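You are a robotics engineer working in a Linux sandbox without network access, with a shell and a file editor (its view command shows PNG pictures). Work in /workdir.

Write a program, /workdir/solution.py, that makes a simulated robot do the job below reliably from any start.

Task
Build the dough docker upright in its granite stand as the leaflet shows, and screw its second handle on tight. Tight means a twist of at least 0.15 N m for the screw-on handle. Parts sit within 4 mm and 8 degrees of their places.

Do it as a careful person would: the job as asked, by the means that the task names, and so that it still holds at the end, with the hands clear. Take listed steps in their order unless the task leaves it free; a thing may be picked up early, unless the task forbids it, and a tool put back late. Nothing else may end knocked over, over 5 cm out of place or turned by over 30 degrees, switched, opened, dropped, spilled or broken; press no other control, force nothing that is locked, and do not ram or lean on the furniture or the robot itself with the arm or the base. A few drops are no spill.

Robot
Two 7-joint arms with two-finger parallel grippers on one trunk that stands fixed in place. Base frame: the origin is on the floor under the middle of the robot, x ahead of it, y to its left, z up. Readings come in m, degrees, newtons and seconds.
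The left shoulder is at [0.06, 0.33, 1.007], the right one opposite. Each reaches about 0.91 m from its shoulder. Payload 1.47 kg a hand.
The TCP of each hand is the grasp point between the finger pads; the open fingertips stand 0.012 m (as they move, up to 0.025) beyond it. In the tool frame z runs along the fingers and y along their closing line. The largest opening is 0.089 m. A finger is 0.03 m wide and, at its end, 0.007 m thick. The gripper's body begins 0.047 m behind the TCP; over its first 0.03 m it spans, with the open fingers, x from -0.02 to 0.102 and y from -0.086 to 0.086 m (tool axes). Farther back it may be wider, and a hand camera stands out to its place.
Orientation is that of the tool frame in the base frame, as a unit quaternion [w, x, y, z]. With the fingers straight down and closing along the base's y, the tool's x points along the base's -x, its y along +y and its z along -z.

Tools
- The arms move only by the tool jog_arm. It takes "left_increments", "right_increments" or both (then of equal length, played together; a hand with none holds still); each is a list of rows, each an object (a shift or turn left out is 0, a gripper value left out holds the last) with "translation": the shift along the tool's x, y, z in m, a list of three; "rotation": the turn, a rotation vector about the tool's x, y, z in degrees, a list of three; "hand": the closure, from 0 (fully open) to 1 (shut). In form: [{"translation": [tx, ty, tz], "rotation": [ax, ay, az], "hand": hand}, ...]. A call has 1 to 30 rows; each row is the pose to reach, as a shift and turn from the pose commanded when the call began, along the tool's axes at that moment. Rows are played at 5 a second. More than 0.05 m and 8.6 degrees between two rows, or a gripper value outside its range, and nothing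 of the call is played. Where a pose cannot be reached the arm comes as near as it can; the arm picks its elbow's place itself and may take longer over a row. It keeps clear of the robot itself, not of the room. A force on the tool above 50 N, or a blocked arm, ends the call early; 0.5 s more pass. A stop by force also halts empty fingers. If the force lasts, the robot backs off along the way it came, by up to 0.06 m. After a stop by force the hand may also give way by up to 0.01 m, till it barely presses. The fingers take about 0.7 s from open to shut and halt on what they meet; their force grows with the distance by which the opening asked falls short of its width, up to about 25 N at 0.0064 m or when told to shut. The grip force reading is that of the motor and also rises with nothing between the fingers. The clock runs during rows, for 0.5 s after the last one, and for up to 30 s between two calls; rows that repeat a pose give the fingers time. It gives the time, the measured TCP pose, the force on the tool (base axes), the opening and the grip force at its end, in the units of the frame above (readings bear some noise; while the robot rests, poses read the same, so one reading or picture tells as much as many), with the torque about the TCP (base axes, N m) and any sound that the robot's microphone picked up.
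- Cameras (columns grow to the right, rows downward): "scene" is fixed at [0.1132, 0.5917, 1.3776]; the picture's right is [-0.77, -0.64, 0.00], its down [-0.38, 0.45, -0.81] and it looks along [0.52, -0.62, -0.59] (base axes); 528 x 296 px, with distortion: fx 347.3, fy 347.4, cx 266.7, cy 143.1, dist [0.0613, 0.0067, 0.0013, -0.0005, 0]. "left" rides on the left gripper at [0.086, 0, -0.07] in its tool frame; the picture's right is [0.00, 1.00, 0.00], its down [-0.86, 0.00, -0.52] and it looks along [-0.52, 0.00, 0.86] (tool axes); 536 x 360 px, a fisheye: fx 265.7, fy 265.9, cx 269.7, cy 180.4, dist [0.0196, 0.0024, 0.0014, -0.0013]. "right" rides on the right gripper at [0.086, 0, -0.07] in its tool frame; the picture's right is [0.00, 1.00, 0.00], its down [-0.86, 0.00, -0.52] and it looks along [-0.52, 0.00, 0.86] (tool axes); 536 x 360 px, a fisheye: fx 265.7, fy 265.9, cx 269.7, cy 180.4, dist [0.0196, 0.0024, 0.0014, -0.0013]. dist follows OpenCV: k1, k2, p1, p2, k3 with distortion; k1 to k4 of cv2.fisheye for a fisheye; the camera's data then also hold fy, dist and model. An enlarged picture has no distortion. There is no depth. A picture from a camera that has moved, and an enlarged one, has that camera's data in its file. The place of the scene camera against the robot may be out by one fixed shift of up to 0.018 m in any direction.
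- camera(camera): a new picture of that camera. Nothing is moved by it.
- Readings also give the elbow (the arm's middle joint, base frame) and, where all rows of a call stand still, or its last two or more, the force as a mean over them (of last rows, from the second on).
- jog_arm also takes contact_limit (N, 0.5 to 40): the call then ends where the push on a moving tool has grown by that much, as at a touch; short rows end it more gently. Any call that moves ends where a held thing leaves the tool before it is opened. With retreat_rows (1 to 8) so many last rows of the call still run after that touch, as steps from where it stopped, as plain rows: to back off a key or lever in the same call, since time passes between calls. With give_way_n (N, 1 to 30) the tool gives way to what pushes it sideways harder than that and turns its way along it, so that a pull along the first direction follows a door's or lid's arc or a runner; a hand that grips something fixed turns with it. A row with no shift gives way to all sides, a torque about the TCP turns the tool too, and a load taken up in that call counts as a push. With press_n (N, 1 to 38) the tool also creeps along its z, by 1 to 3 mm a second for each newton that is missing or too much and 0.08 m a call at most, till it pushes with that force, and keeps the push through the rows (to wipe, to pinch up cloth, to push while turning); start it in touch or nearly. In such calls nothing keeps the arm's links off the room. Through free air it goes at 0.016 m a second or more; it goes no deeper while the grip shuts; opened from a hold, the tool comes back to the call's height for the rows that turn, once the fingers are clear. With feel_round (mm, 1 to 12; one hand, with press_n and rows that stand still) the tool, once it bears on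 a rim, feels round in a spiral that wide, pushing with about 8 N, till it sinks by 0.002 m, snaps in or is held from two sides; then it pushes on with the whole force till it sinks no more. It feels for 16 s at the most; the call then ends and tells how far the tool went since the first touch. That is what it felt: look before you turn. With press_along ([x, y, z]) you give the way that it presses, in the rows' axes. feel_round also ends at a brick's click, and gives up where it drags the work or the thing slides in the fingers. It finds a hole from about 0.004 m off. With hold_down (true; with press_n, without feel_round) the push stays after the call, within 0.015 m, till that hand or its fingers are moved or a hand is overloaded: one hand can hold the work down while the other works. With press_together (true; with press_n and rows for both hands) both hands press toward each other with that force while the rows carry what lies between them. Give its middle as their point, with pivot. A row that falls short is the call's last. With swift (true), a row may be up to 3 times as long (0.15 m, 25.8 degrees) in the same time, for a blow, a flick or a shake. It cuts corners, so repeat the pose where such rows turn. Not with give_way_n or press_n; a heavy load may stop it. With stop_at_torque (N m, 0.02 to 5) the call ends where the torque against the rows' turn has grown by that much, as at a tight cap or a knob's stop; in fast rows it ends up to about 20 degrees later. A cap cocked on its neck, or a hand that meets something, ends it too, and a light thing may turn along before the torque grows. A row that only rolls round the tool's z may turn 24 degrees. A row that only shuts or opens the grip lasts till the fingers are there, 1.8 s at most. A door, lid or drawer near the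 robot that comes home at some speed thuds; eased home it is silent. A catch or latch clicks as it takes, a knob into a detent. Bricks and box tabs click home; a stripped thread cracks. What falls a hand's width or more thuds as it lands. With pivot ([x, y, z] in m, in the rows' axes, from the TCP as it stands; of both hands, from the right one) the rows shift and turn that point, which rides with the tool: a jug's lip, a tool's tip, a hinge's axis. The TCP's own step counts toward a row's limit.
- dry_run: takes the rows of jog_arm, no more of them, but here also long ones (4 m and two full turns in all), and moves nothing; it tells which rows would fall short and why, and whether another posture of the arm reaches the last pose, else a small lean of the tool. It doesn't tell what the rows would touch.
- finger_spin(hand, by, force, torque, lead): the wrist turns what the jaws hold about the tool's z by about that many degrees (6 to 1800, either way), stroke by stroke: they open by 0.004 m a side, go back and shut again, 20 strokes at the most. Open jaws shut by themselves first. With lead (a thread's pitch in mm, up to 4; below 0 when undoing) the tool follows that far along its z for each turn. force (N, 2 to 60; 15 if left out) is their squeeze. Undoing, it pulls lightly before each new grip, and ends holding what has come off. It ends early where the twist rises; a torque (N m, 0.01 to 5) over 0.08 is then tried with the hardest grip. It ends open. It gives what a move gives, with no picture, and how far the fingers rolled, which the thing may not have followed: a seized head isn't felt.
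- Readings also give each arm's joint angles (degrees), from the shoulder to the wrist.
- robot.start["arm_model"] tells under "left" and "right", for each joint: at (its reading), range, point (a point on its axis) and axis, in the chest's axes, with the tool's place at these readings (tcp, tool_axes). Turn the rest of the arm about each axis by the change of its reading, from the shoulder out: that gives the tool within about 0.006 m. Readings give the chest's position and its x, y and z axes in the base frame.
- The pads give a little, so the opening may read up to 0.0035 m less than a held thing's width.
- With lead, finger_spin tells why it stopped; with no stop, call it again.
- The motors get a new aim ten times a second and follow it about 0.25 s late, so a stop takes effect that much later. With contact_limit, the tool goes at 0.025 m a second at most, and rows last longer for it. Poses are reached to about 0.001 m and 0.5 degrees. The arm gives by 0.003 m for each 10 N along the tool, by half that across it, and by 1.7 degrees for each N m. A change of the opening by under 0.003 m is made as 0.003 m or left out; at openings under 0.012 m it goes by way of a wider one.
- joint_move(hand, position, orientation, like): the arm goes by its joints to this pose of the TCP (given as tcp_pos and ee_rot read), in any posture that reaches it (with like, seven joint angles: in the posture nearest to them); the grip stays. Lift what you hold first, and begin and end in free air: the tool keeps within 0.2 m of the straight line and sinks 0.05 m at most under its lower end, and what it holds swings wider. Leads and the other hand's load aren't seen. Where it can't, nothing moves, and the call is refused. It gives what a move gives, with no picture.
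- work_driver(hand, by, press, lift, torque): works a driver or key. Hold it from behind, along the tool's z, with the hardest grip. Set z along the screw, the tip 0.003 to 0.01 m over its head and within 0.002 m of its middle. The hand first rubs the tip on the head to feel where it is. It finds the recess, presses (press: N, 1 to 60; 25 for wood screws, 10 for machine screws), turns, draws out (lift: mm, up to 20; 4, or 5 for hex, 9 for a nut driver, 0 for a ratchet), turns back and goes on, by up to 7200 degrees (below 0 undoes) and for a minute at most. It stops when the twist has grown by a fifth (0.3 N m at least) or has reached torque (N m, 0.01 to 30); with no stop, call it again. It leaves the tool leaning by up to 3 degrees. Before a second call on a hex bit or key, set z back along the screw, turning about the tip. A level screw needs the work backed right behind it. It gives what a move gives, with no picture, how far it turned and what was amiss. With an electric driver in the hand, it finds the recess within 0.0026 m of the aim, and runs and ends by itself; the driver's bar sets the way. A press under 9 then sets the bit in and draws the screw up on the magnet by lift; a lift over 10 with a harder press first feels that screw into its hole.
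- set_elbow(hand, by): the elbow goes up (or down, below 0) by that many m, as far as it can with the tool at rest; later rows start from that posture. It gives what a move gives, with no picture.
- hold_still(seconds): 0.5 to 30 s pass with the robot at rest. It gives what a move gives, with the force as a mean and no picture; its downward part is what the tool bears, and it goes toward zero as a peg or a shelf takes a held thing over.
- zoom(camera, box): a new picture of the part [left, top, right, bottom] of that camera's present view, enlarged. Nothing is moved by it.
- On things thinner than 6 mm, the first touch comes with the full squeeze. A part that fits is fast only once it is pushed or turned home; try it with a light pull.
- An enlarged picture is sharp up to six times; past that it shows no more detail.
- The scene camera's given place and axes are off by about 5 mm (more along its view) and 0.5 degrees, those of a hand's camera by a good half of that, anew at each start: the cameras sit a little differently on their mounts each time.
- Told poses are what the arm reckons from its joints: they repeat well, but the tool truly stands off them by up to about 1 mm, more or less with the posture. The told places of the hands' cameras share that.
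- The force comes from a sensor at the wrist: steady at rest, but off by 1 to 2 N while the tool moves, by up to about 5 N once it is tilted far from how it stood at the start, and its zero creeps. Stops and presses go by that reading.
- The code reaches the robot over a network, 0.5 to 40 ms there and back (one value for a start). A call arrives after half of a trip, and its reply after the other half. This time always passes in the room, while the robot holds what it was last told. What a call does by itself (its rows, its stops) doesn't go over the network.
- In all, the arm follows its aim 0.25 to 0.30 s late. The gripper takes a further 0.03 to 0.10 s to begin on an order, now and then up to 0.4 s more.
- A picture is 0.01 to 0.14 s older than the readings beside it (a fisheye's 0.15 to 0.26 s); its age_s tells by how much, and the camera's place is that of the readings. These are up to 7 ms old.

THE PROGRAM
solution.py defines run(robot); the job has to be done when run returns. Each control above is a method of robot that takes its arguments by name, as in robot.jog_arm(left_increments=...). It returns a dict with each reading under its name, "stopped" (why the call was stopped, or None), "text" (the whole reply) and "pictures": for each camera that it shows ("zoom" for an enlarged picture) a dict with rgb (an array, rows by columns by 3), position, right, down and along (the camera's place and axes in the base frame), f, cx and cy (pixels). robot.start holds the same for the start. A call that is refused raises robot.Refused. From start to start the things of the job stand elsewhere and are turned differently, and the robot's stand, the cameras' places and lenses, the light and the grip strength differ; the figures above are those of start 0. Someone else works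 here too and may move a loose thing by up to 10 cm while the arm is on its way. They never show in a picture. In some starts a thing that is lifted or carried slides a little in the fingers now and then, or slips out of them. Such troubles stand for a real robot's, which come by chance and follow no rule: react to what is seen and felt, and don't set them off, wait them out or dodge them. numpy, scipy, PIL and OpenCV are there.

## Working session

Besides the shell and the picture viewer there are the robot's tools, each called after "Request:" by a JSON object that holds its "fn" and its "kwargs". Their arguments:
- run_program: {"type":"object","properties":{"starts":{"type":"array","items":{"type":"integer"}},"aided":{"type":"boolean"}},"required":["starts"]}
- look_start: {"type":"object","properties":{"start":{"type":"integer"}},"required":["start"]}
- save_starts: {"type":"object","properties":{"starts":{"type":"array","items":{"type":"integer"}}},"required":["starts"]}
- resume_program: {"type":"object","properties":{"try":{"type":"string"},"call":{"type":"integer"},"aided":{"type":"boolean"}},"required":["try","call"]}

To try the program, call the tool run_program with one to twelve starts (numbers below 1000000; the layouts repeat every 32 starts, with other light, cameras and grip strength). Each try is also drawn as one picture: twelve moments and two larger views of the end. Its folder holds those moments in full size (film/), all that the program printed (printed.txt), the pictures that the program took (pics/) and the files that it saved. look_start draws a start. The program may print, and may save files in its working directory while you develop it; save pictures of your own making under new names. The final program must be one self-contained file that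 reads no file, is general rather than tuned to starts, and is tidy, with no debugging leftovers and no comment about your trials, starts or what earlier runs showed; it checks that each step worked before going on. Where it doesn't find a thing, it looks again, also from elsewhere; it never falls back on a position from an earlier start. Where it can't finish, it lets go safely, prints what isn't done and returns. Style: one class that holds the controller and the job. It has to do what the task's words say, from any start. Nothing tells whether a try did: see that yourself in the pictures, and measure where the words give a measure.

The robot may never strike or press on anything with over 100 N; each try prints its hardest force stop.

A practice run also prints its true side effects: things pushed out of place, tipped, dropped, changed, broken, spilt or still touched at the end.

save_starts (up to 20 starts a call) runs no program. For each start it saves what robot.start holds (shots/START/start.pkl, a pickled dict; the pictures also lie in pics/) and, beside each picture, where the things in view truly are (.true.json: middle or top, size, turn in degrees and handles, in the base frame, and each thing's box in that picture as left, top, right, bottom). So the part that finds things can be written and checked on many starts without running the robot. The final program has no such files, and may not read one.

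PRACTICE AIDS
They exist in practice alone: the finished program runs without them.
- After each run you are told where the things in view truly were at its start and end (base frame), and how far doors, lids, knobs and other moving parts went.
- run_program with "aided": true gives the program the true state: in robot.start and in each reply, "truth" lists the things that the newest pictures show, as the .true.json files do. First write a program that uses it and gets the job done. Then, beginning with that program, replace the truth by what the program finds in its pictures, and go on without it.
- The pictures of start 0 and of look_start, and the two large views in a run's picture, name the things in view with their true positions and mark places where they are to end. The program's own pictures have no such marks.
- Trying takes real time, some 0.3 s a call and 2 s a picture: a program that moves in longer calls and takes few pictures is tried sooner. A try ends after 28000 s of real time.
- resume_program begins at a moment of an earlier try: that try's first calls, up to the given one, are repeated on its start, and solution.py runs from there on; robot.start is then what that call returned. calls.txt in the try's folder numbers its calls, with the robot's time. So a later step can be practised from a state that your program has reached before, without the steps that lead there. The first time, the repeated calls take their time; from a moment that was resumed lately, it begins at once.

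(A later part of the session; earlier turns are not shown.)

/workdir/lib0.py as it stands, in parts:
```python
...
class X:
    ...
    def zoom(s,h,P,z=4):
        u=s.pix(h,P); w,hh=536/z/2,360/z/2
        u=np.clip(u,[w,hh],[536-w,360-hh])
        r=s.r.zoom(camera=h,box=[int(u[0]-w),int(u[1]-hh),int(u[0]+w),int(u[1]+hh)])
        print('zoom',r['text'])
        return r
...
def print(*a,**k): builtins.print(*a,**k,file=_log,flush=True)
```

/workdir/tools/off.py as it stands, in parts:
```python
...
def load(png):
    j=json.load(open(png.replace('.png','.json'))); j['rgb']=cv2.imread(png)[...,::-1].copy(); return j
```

View /workdir/out/m.png

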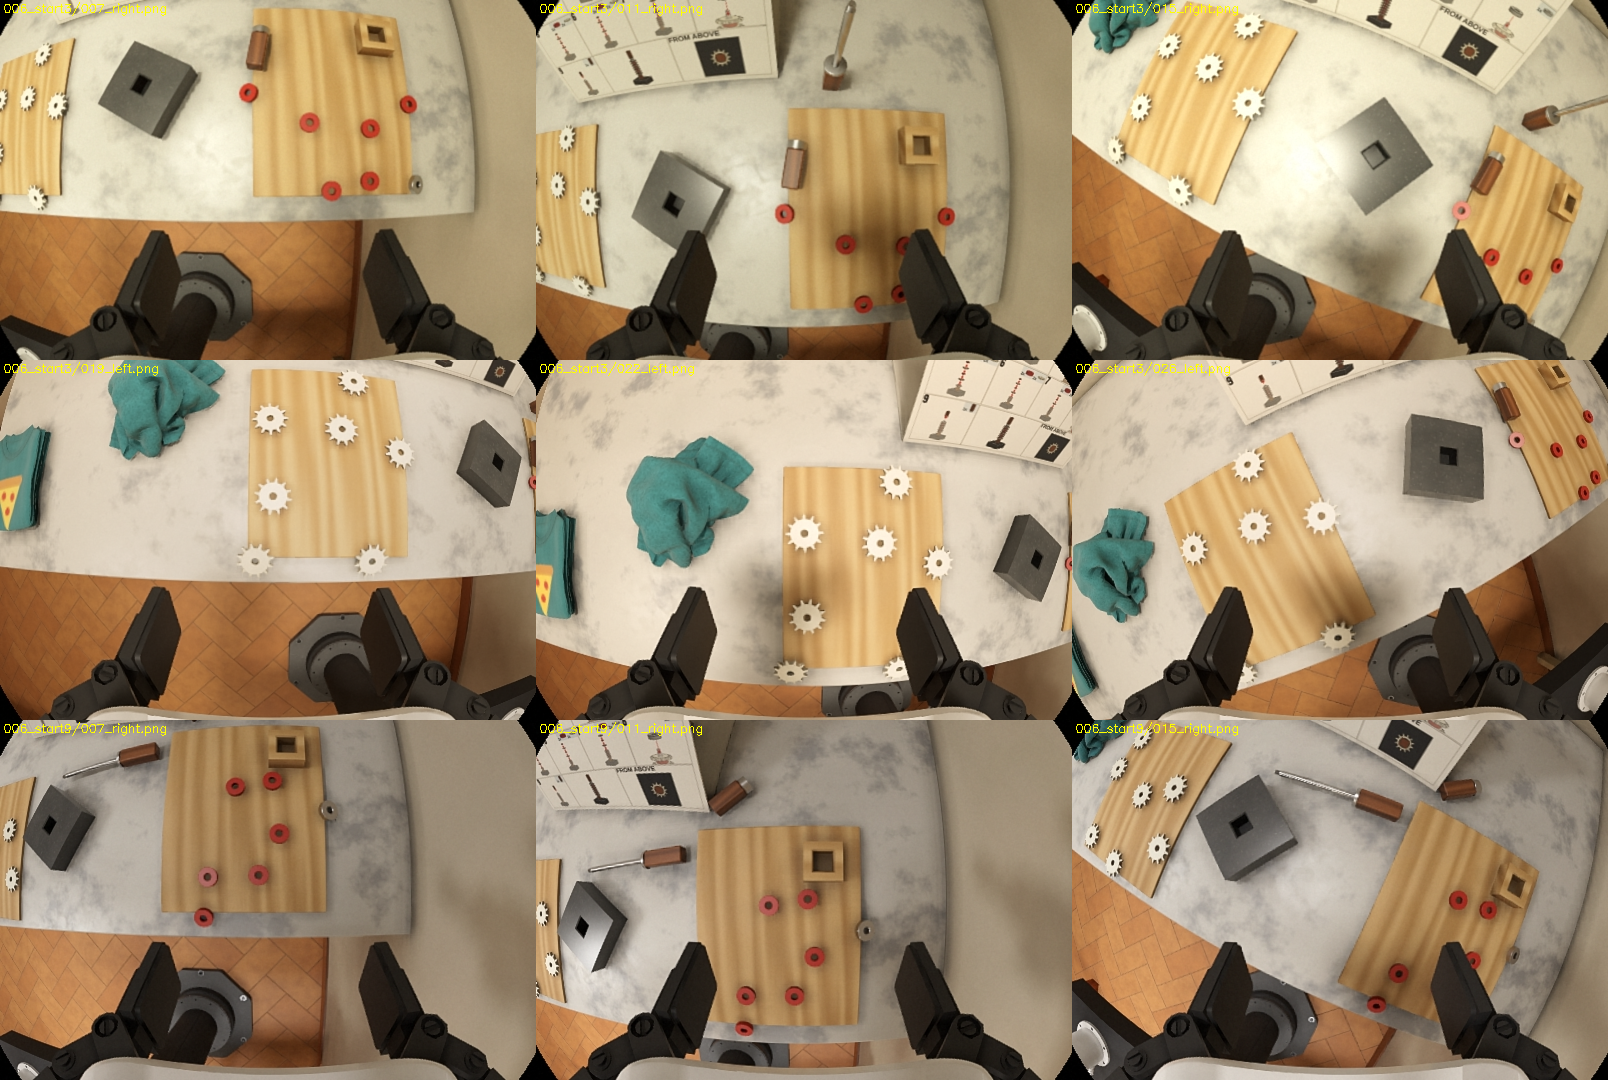

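```bash
cd /workdir && python - <<'EOF'
import pickle,numpy as np,json,glob
np.set_printoptions(suppress=True,precision=4,linewidth=200)
s=pickle.load(open('shots/3/start.pkl','rb'))
for h in ('left','right'):
    m=s['arm_model'][h]
    for k,v in m.items(): print(h,k,np.array(v).tolist())
print([k for k in s])
for n in range(16):
    s=pickle.load(open(f'shots/{n}/start.pkl','rb'))
    seen={}
    for f in glob.glob(f'shots/{n}/pics/*.true.json'):
        for t in json.load(open(f))['things']: seen[(t['name'],tuple(t['centre']))]=t
    st=[t for t in seen.values() if 'stand' in t['name']][0]['centre']
    ax=[t for t in seen.values() if 'axle' in t['name']]
    print(n,st[:2],'L %.2f R %.2f'%(np.hypot(st[0]-.06,st[1]-.33),np.hypot(st[0]-.06,st[1]+.33)),[ (a['centre'],a['tilt']) for a in ax],s['chest position'],s['left_tcp_pos'],s['right_tcp_pos'])
EOF
cat tools/fing.py | head -60
```

```text
left at [35.33, -8.94, 5.01, 113.11, 0.84, 75.65, -139.94]
left range [[-175.0, 175.0], [-116.0, 118.0], [-175.0, 175.0], [-3.0, 181.0], [-175.0, 175.0], [-95.0, 178.0], [-175.0, 175.0]]
left point [[0.06, 0.33, 0.0], [0.06, 0.33, 0.0], [0.0228, 0.3563, 0.2894], [0.0623, 0.3227, 0.2976], [0.3302, 0.0959, 0.2887], [0.3302, 0.0959, 0.2887], [0.3885, 0.0467, 0.1919]]
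left axis [[0.0, 0.0, -1.0], [0.5782, 0.8159, 0.0], [0.1268, -0.0899, -0.9878], [0.6464, 0.7628, 0.0136], [-0.7418, 0.6242, 0.2452], [0.6438, 0.7652, -0.0006], [-0.0017, 0.0022, 1.0]]
left slides [False, False, False, False, False, False, False]
left tcp [0.3888, 0.0464, 0.0421]
left tool_axes [[-1.0, 0.0002, -0.0017], [0.0002, 1.0, -0.0022], [0.0017, -0.0022, -1.0]]
right at [64.08, -30.69, -50.26, 121.22, -23.44, 80.38, -157.78]
right range [[-175.0, 175.0], [-116.0, 118.0], [-175.0, 175.0], [-3.0, 181.0], [-175.0, 175.0], [-95.0, 178.0], [-175.0, 175.0]]
right point [[0.06, -0.33, 0.0], [0.06, -0.33, 0.0], [-0.0054, -0.4645, 0.252], [0.0436, -0.4562, 0.2691], [0.3788, -0.3524, 0.2821], [0.3788, -0.3524, 0.2821], [0.4492, -0.3236, 0.1851]]
right axis [[0.0, 0.0, 1.0], [-0.8994, 0.4371, 0.0], [-0.2231, -0.459, 0.86], [-0.2859, 0.8742, 0.3925], [0.9126, 0.3733, -0.1667], [-0.3785, 0.9256, 0.0003], [0.0004, 0.0004, -1.0]]
right slides [False, False, False, False, False, False, False]
right tcp [0.4492, -0.3235, 0.0353]
right tool_axes [[-1.0, -0.0004, -0.0004], [-0.0004, 1.0, 0.0004], [0.0004, 0.0004, -1.0]]
['stopped', 'text', 'time', 'left_tcp_pos', 'left_ee_rot', 'left_wrist_force', 'left_torque', 'left_grip_width', 'left_grip_force', 'left_joint angles', 'left_elbow', 'right_tcp_pos', 'right_ee_rot', 'right_wrist_force', 'right_torque', 'right_grip_width', 'right_grip_force', 'right_joint angles', 'right_elbow', 'chest position', 'chest axes', 'pictures', 'arm_model']
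0 [0.675, -0.051] L 0.72 R 0.68 [([0.751, -0.55, 0.853], 0)] [0.0003, -0.0002, 1.0069] [0.3808, 0.0909, 1.0768] [0.4063, -0.2215, 1.0987]
1 [0.642, 0.01] L 0.66 R 0.67 [([0.725, -0.256, 0.853], 0)] [0.0002, -0.0001, 1.0069] [0.4449, 0.1277, 0.9966] [0.4271, -0.1781, 1.0459]
2 [0.596, -0.088] L 0.68 R 0.59 [([0.776, -0.398, 0.845], 0)] [0.0, -0.0, 1.0068] [0.4486, 0.1149, 1.0309] [0.4156, -0.2036, 1.0507]
3 [0.705, -0.113] L 0.78 R 0.68 [([0.893, -0.352, 0.845], 0)] [0.0, 0.0001, 1.0071] [0.3887, 0.0464, 1.0491] [0.4493, -0.3234, 1.0424]
4 [0.562, 0.048] L 0.58 R 0.63 [([0.771, -0.251, 0.845], 0)] [-0.0001, 0.0, 1.007] [0.347, 0.1812, 1.1038] [0.4454, -0.1261, 1.0313]
5 [0.628, 0.057] L 0.63 R 0.69 [([0.71, -0.196, 0.853], 0)] [-0.0001, -0.0, 1.007] [0.4101, 0.2146, 1.0901] [0.436, -0.1551, 0.9955]
6 [0.587, 0.05] L 0.60 R 0.65 [([0.656, -0.522, 0.821], 46)] [-0.0, 0.0, 1.0069] [0.4707, 0.2067, 1.002] [0.4042, -0.2248, 1.0519]
7 [0.532, 0.076] L 0.54 R 0.62 [([0.644, -0.143, 0.853], 0)] [0.0001, 0.0001, 1.0069] [0.4131, 0.2087, 1.0396] [0.3734, -0.1176, 1.1042]
8 [0.644, 0.013] L 0.66 R 0.68 [([0.776, -0.213, 0.853], 0)] [0.0001, -0.0, 1.0071] [0.4376, 0.1514, 1.0479] [0.4024, -0.2287, 1.0506]
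9 [0.688, 0.095] L 0.67 R 0.76 [([0.801, -0.009, 0.758], 87)] [0.0001, -0.0002, 1.0071] [0.4229, 0.1885, 1.057] [0.4339, -0.1611, 1.0002]
10 [0.607, -0.047] L 0.66 R 0.62 [([0.687, -0.521, 0.82], 46)] [0.0, -0.0001, 1.007] [0.4349, 0.1587, 1.0449] [0.4053, -0.2229, 1.0819]
11 [0.725, 0.032] L 0.73 R 0.76 [([0.751, -0.313, 0.853], 0)] [0.0001, 0.0001, 1.007] [0.4205, 0.1927, 1.0395] [0.4218, -0.1909, 1.0377]
12 [0.552, -0.066] L 0.63 R 0.56 [([0.797, -0.358, 0.845], 0)] [0.0002, -0.0, 1.007] [0.3699, 0.1279, 1.0717] [0.4641, -0.3459, 1.06]
13 [0.641, -0.038] L 0.69 R 0.65 [([0.799, -0.307, 0.845], 0)] [0.0001, -0.0001, 1.007] [0.3774, 0.1036, 1.1027] [0.5762, -0.2908, 1.002]
14 [0.644, -0.179] L 0.77 R 0.60 [([0.793, -0.575, 0.853], 0)] [0.0002, 0.0001, 1.0069] [0.5013, 0.0098, 1.0466] [0.3971, -0.3768, 1.07]
15 [0.729, 0.024] L 0.74 R 0.76 [([0.82, -0.31, 0.845], 0)] [0.0, 0.0, 1.007] [0.4179, 0.1994, 1.0836] [0.3608, -0.1535, 1.0896]
import os; os.environ['OMP_NUM_THREADS']='1'
from off import *
from scipy.optimize import least_squares
CAM=np.eye(4); CAM[:3,:3]=np.array([[0,1,0],[-0.8555,0,-0.5179],[-0.5179,0,0.8555]]).T; CAM[:3,3]=[0.086,0,-0.07]
m=pickle.load(open('runs/007_start13/meta.pkl','rb'))
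# nominal camera in the tool frame, from told poses
acc=[]
for e in m:
    T=np.eye(4); T[:3,3],T[:3,:3]=e['pose']; acc.append(np.linalg.inv(T)@mkview(e['pic']).told)
A=np.mean(acc,0); print(A.round(5)); u,_,vt=np.linalg.svd(A[:3,:3]); CAM[:3,:3]=u@vt
sets=[[e['pic'] for e in m if e['h']==h and e['tag'] in('fingerL','fingerR')] for h in('right','left')]
for s in ():
    fs=[f for f in sorted(glob.glob(f'runs/006_start{s}/pics/*zoom.png'))]
    ps=[load(f) for f in fs]; ps=[p for p in ps if p['f']>900]; print(s,len(ps),[round(p['f']) for p in ps])
    sets+=[ps[:2],ps[2:]]
def edges(x):
    a1,b1,a2,c2,a3,c3,b3=x*MM; g=0.0444; t=0.012; out=[]
    for s in(-1,1):
        for a,b in [((-a1,g,t-0.036),(-a1,g,t-0.004)),((-0.011,g,t-b1),(0.011,g,t-b1)),((a2,g+c2,t-0.012),(a2,g+c2,t-0.002)),((0.015,g+0.0035,t-b3),(0.015,g+0.0065,t-b3)),((a3,g+c3,t-0.030),(a3,g+c3,t-0.018))]:
            out.append(polyline([np.array(a)*[1,s,1],np.array(b)*[1,s,1]],0.0007))
    return np.vstack(out)
x=np.array([14.5,0.8,15,6.8,15,9,0.]); cams=[]
views=[[mkview(p) for p in ps] for ps in sets]
for vs in views:
    for v in vs: v.pose=CAM.copy()
def shape(x): return Record(edges=edges(x),solids=[(1,1.001,0.001,0.001)],sides=False,middle=CAM[:3,3]+[-0.07,0,0.07])
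poses=[]
for vs in views:
    a=np.arange(-9,9.1,1)*MM; sf=grid(a,a,a); mk=search(vs,shape(x),[np.eye(4)],sf,0.001); poses.append(frame(sf[mk.argmax()]))
for it in range(4):
    obs=[]
    for k,vs in enumerate(views):
        poses[k],s=fit(vs,shape(x),poses[k],[.003]*3+[.5]*3,0.0015 if it<2 else 0.0007)
        E=edges(x)
        for v in vs:
            px=project(v,apply(poses[k],E[:,:3])); al=unit(project(v,apply(poses[k],E[:,:3]+1e-4*E[:,3:]))-px); n=np.c_[-al[:,1],al[:,0]]
            off,d=nearest_edges(v,px,n,14 if it<2 else 5); ok=(sample(v.clear,px)>0.5)&(d>0.7); obs.append((k,v,ok,(px+n*off[:,None])[ok],n[ok]))
    def res(y):
        xx=y[:7]; E=edges(xx)[:,:3]; T=nudged(poses[0],shape(x).middle,y[7:13]*([MM]*3+[1]*3)); c=np.linalg.inv(CAM)@np.linalg.inv(T)@CAM; r=[(xx-x)*[0,0,30,0,30,0,0],(c[1:3,3]*1e3-[-1.6,4.7])]
        for k,v,ok,px,n in obs:
            T=nudged(poses[k],shape(x).middle,y[7+6*k:13+6*k]*([MM]*3+[1]*3)); r.append(((project(v,apply(T,E[ok]))-px)*n).sum(1))
        return np.concatenate(r)
    so=least_squares(res,np.r_[x,np.zeros(6*len(views))],loss='soft_l1',f_scale=0.5,max_nfev=40)
    poses=[nudged(poses[k],shape(x).middle,so.x[7+6*k:13+6*k]*([MM]*3+[1]*3)) for k in range(len(views))]; x=so.x[:7]
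    print(x.round(2),np.median(np.abs(so.fun)))
cs=[]
for T in poses:
    c=np.linalg.inv(CAM)@np.linalg.inv(T)@CAM; cs.append(np.r_[c[:3,3]*1e3,Rotation.from_matrix(c[:3,:3]).as_rotvec(degrees=True)]); print(cs[-1].round(2))
print('mean',np.mean(cs,0).round(2),'sd',np.std(cs,0).round(2))
ims=[draw(v,[(shape(x),poses[k])]) for k in(0,1) for v in views[k]]
pickle.dump({h:np.r_[c[:3]*1e-3,c[3:]] for h,c in zip(('right','left'),cs)},open('runs/007_start13/calf.pkl','wb'))
c=np.r_[cs[1][:3]*1e-3,cs[1][3:]]
for e in [e for e in m if e['tag']=='wheel']:
    v=mkview(e['pic'],c); a=np.arange(0.032,-0.032,-0.00012); P=grid(a+0.561,a+0.358,[0.757]).reshape(len(a),len(a),3); im=sample(v.rgb,project(v,P))[...,::-1].astype(np.uint8).copy()
    for r in (5.25,6,20,21,28): cv2.circle(im,(len(a)//2,len(a)//2),int(r/0.12),(0,255,0),1)
    ims.append(im)
tile(ims,3)
```

```bash
cd /workdir && df -h . | tail -1 && python -c "import scipy,cv2,numpy,sys;print(scipy.__version__,cv2.__version__,numpy.__version__,sys.version)" && python - <<'EOF'
import cv2,numpy as np,glob
ims=[]
for f in ['runs/006_start3/pics/011_right.png','runs/006_start3/pics/015_right.png','runs/006_start9/pics/011_right.png','runs/006_start6/pics/011_right.png','runs/006_start14/pics/011_right.png','runs/006_start14/pics/015_right.png']:
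    im=cv2.imread(f).astype(np.float32); L=np.log(cv2.GaussianBlur(im,(0,0),1)+4)
    r=L@np.float32([1,-2,1]); 
    print(f,np.median(r))
    ims.append(np.hstack([im.astype(np.uint8),cv2.applyColorMap(np.clip(128+r*320,0,255).astype(np.uint8),cv2.COLORMAP_JET)]))
M=np.vstack([np.hstack(ims[i:i+2]) for i in (0,2,4)])
cv2.imwrite('out/m.png',cv2.resize(M,None,fx=0.8,fy=0.8,interpolation=cv2.INTER_AREA))
print([cv2.imread(f).shape for f in sorted(glob.glob('runs/006_start3/pics/*zoom.png'))])
EOF
```

```text
/dev/vda        252G  1.7G   80G   3% /
1.16.1 4.12.0 2.3.5 3.13.15 (main, Aug  5 2026, 12:25:43) [GCC 15.3.0]
runs/006_start3/pics/011_right.png -0.13081384
runs/006_start3/pics/015_right.png -0.12626076
runs/006_start9/pics/011_right.png -0.04418087
runs/006_start6/pics/011_right.png -0.02141416
runs/006_start14/pics/011_right.png -0.034936666
runs/006_start14/pics/015_right.png -0.032867312
[(536, 536, 3), (536, 536, 3), (536, 536, 3), (536, 536, 3), (536, 536, 3), (536, 536, 3)]
```

View /workdir/out/m.png

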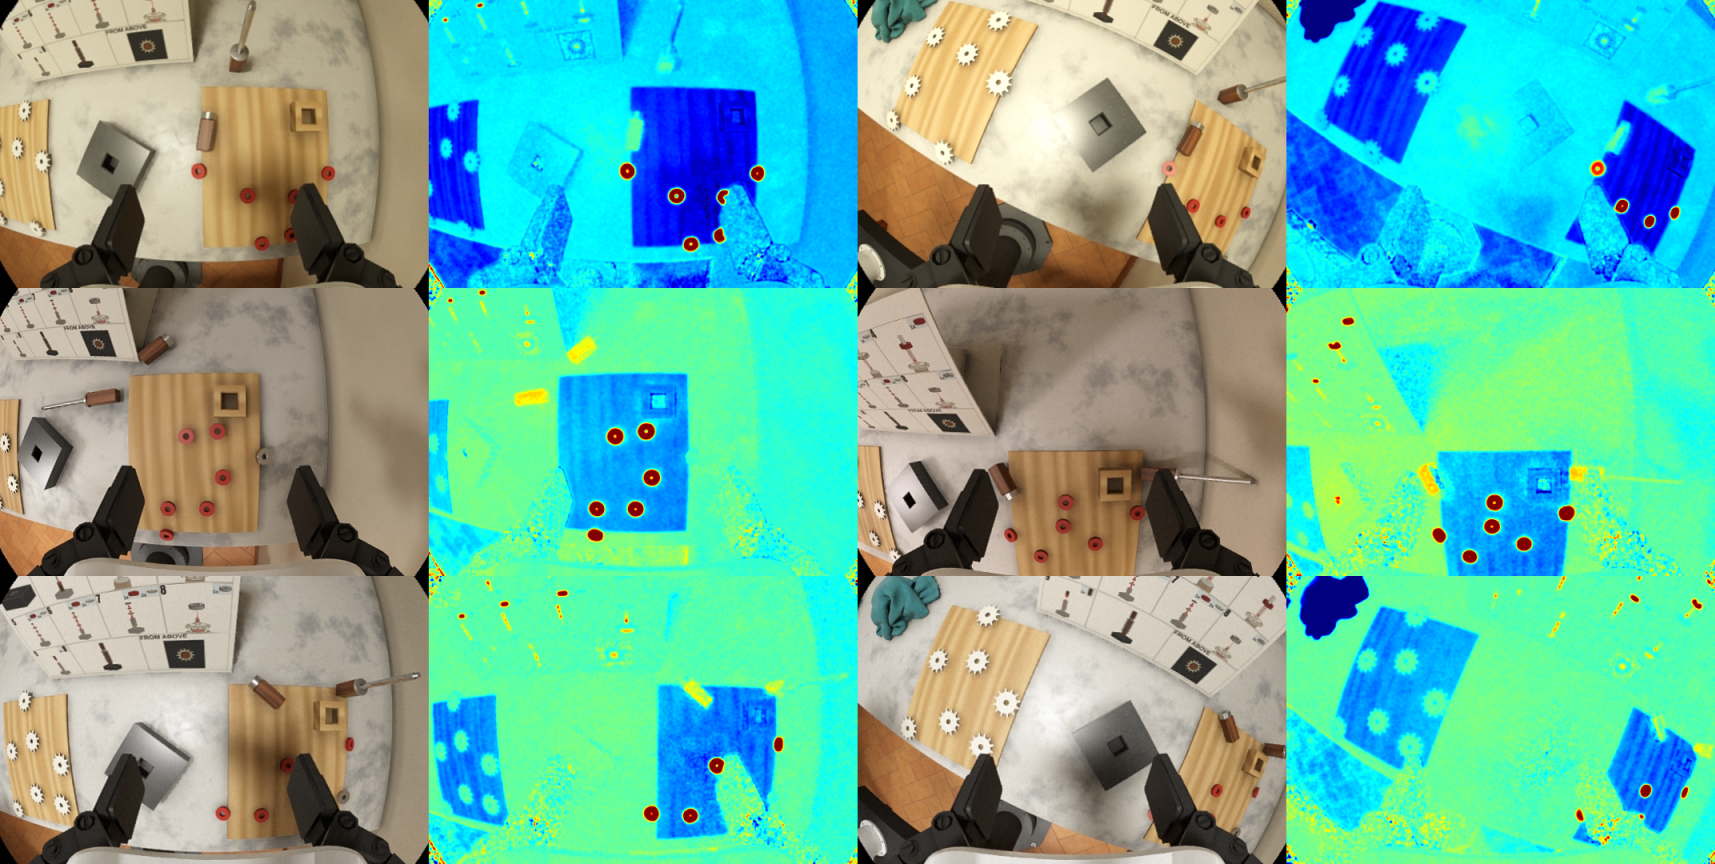

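```bash
cd /workdir && python - <<'EOF'
import cv2,numpy as np,glob
ims=[]
for f in ['runs/006_start3/pics/011_right.png','runs/006_start3/pics/015_right.png','runs/006_start9/pics/011_right.png','runs/006_start6/pics/011_right.png','runs/006_start14/pics/011_right.png','runs/006_start14/pics/015_right.png']:
    im=cv2.imread(f).astype(np.float32); L=np.log(cv2.GaussianBlur(im,(0,0),1)+8)
    r=L@np.float32([0.5,-1.5,1]); 
    print(f,np.median(r)); r-=np.median(r)
    o=(im*0.5).astype(np.uint8); o[r>0.08]=(255,0,0); o[r>0.14]=(0,255,0); o[r>0.25]=(0,255,255); o[r>0.4]=(0,0,255)
    ims.append(o)
M=np.vstack([np.hstack(ims[i:i+3]) for i in (0,3)])
cv2.imwrite('out/m.png',cv2.resize(M,None,fx=0.8,fy=0.8,interpolation=cv2.INTER_AREA))
EOF
```

```text
runs/006_start3/pics/011_right.png -0.031425476
runs/006_start3/pics/015_right.png -0.03252554
runs/006_start9/pics/011_right.png 0.021917582
runs/006_start6/pics/011_right.png 0.049106598
runs/006_start14/pics/011_right.png 0.0036554337
runs/006_start14/pics/015_right.png 0.0027649403
```

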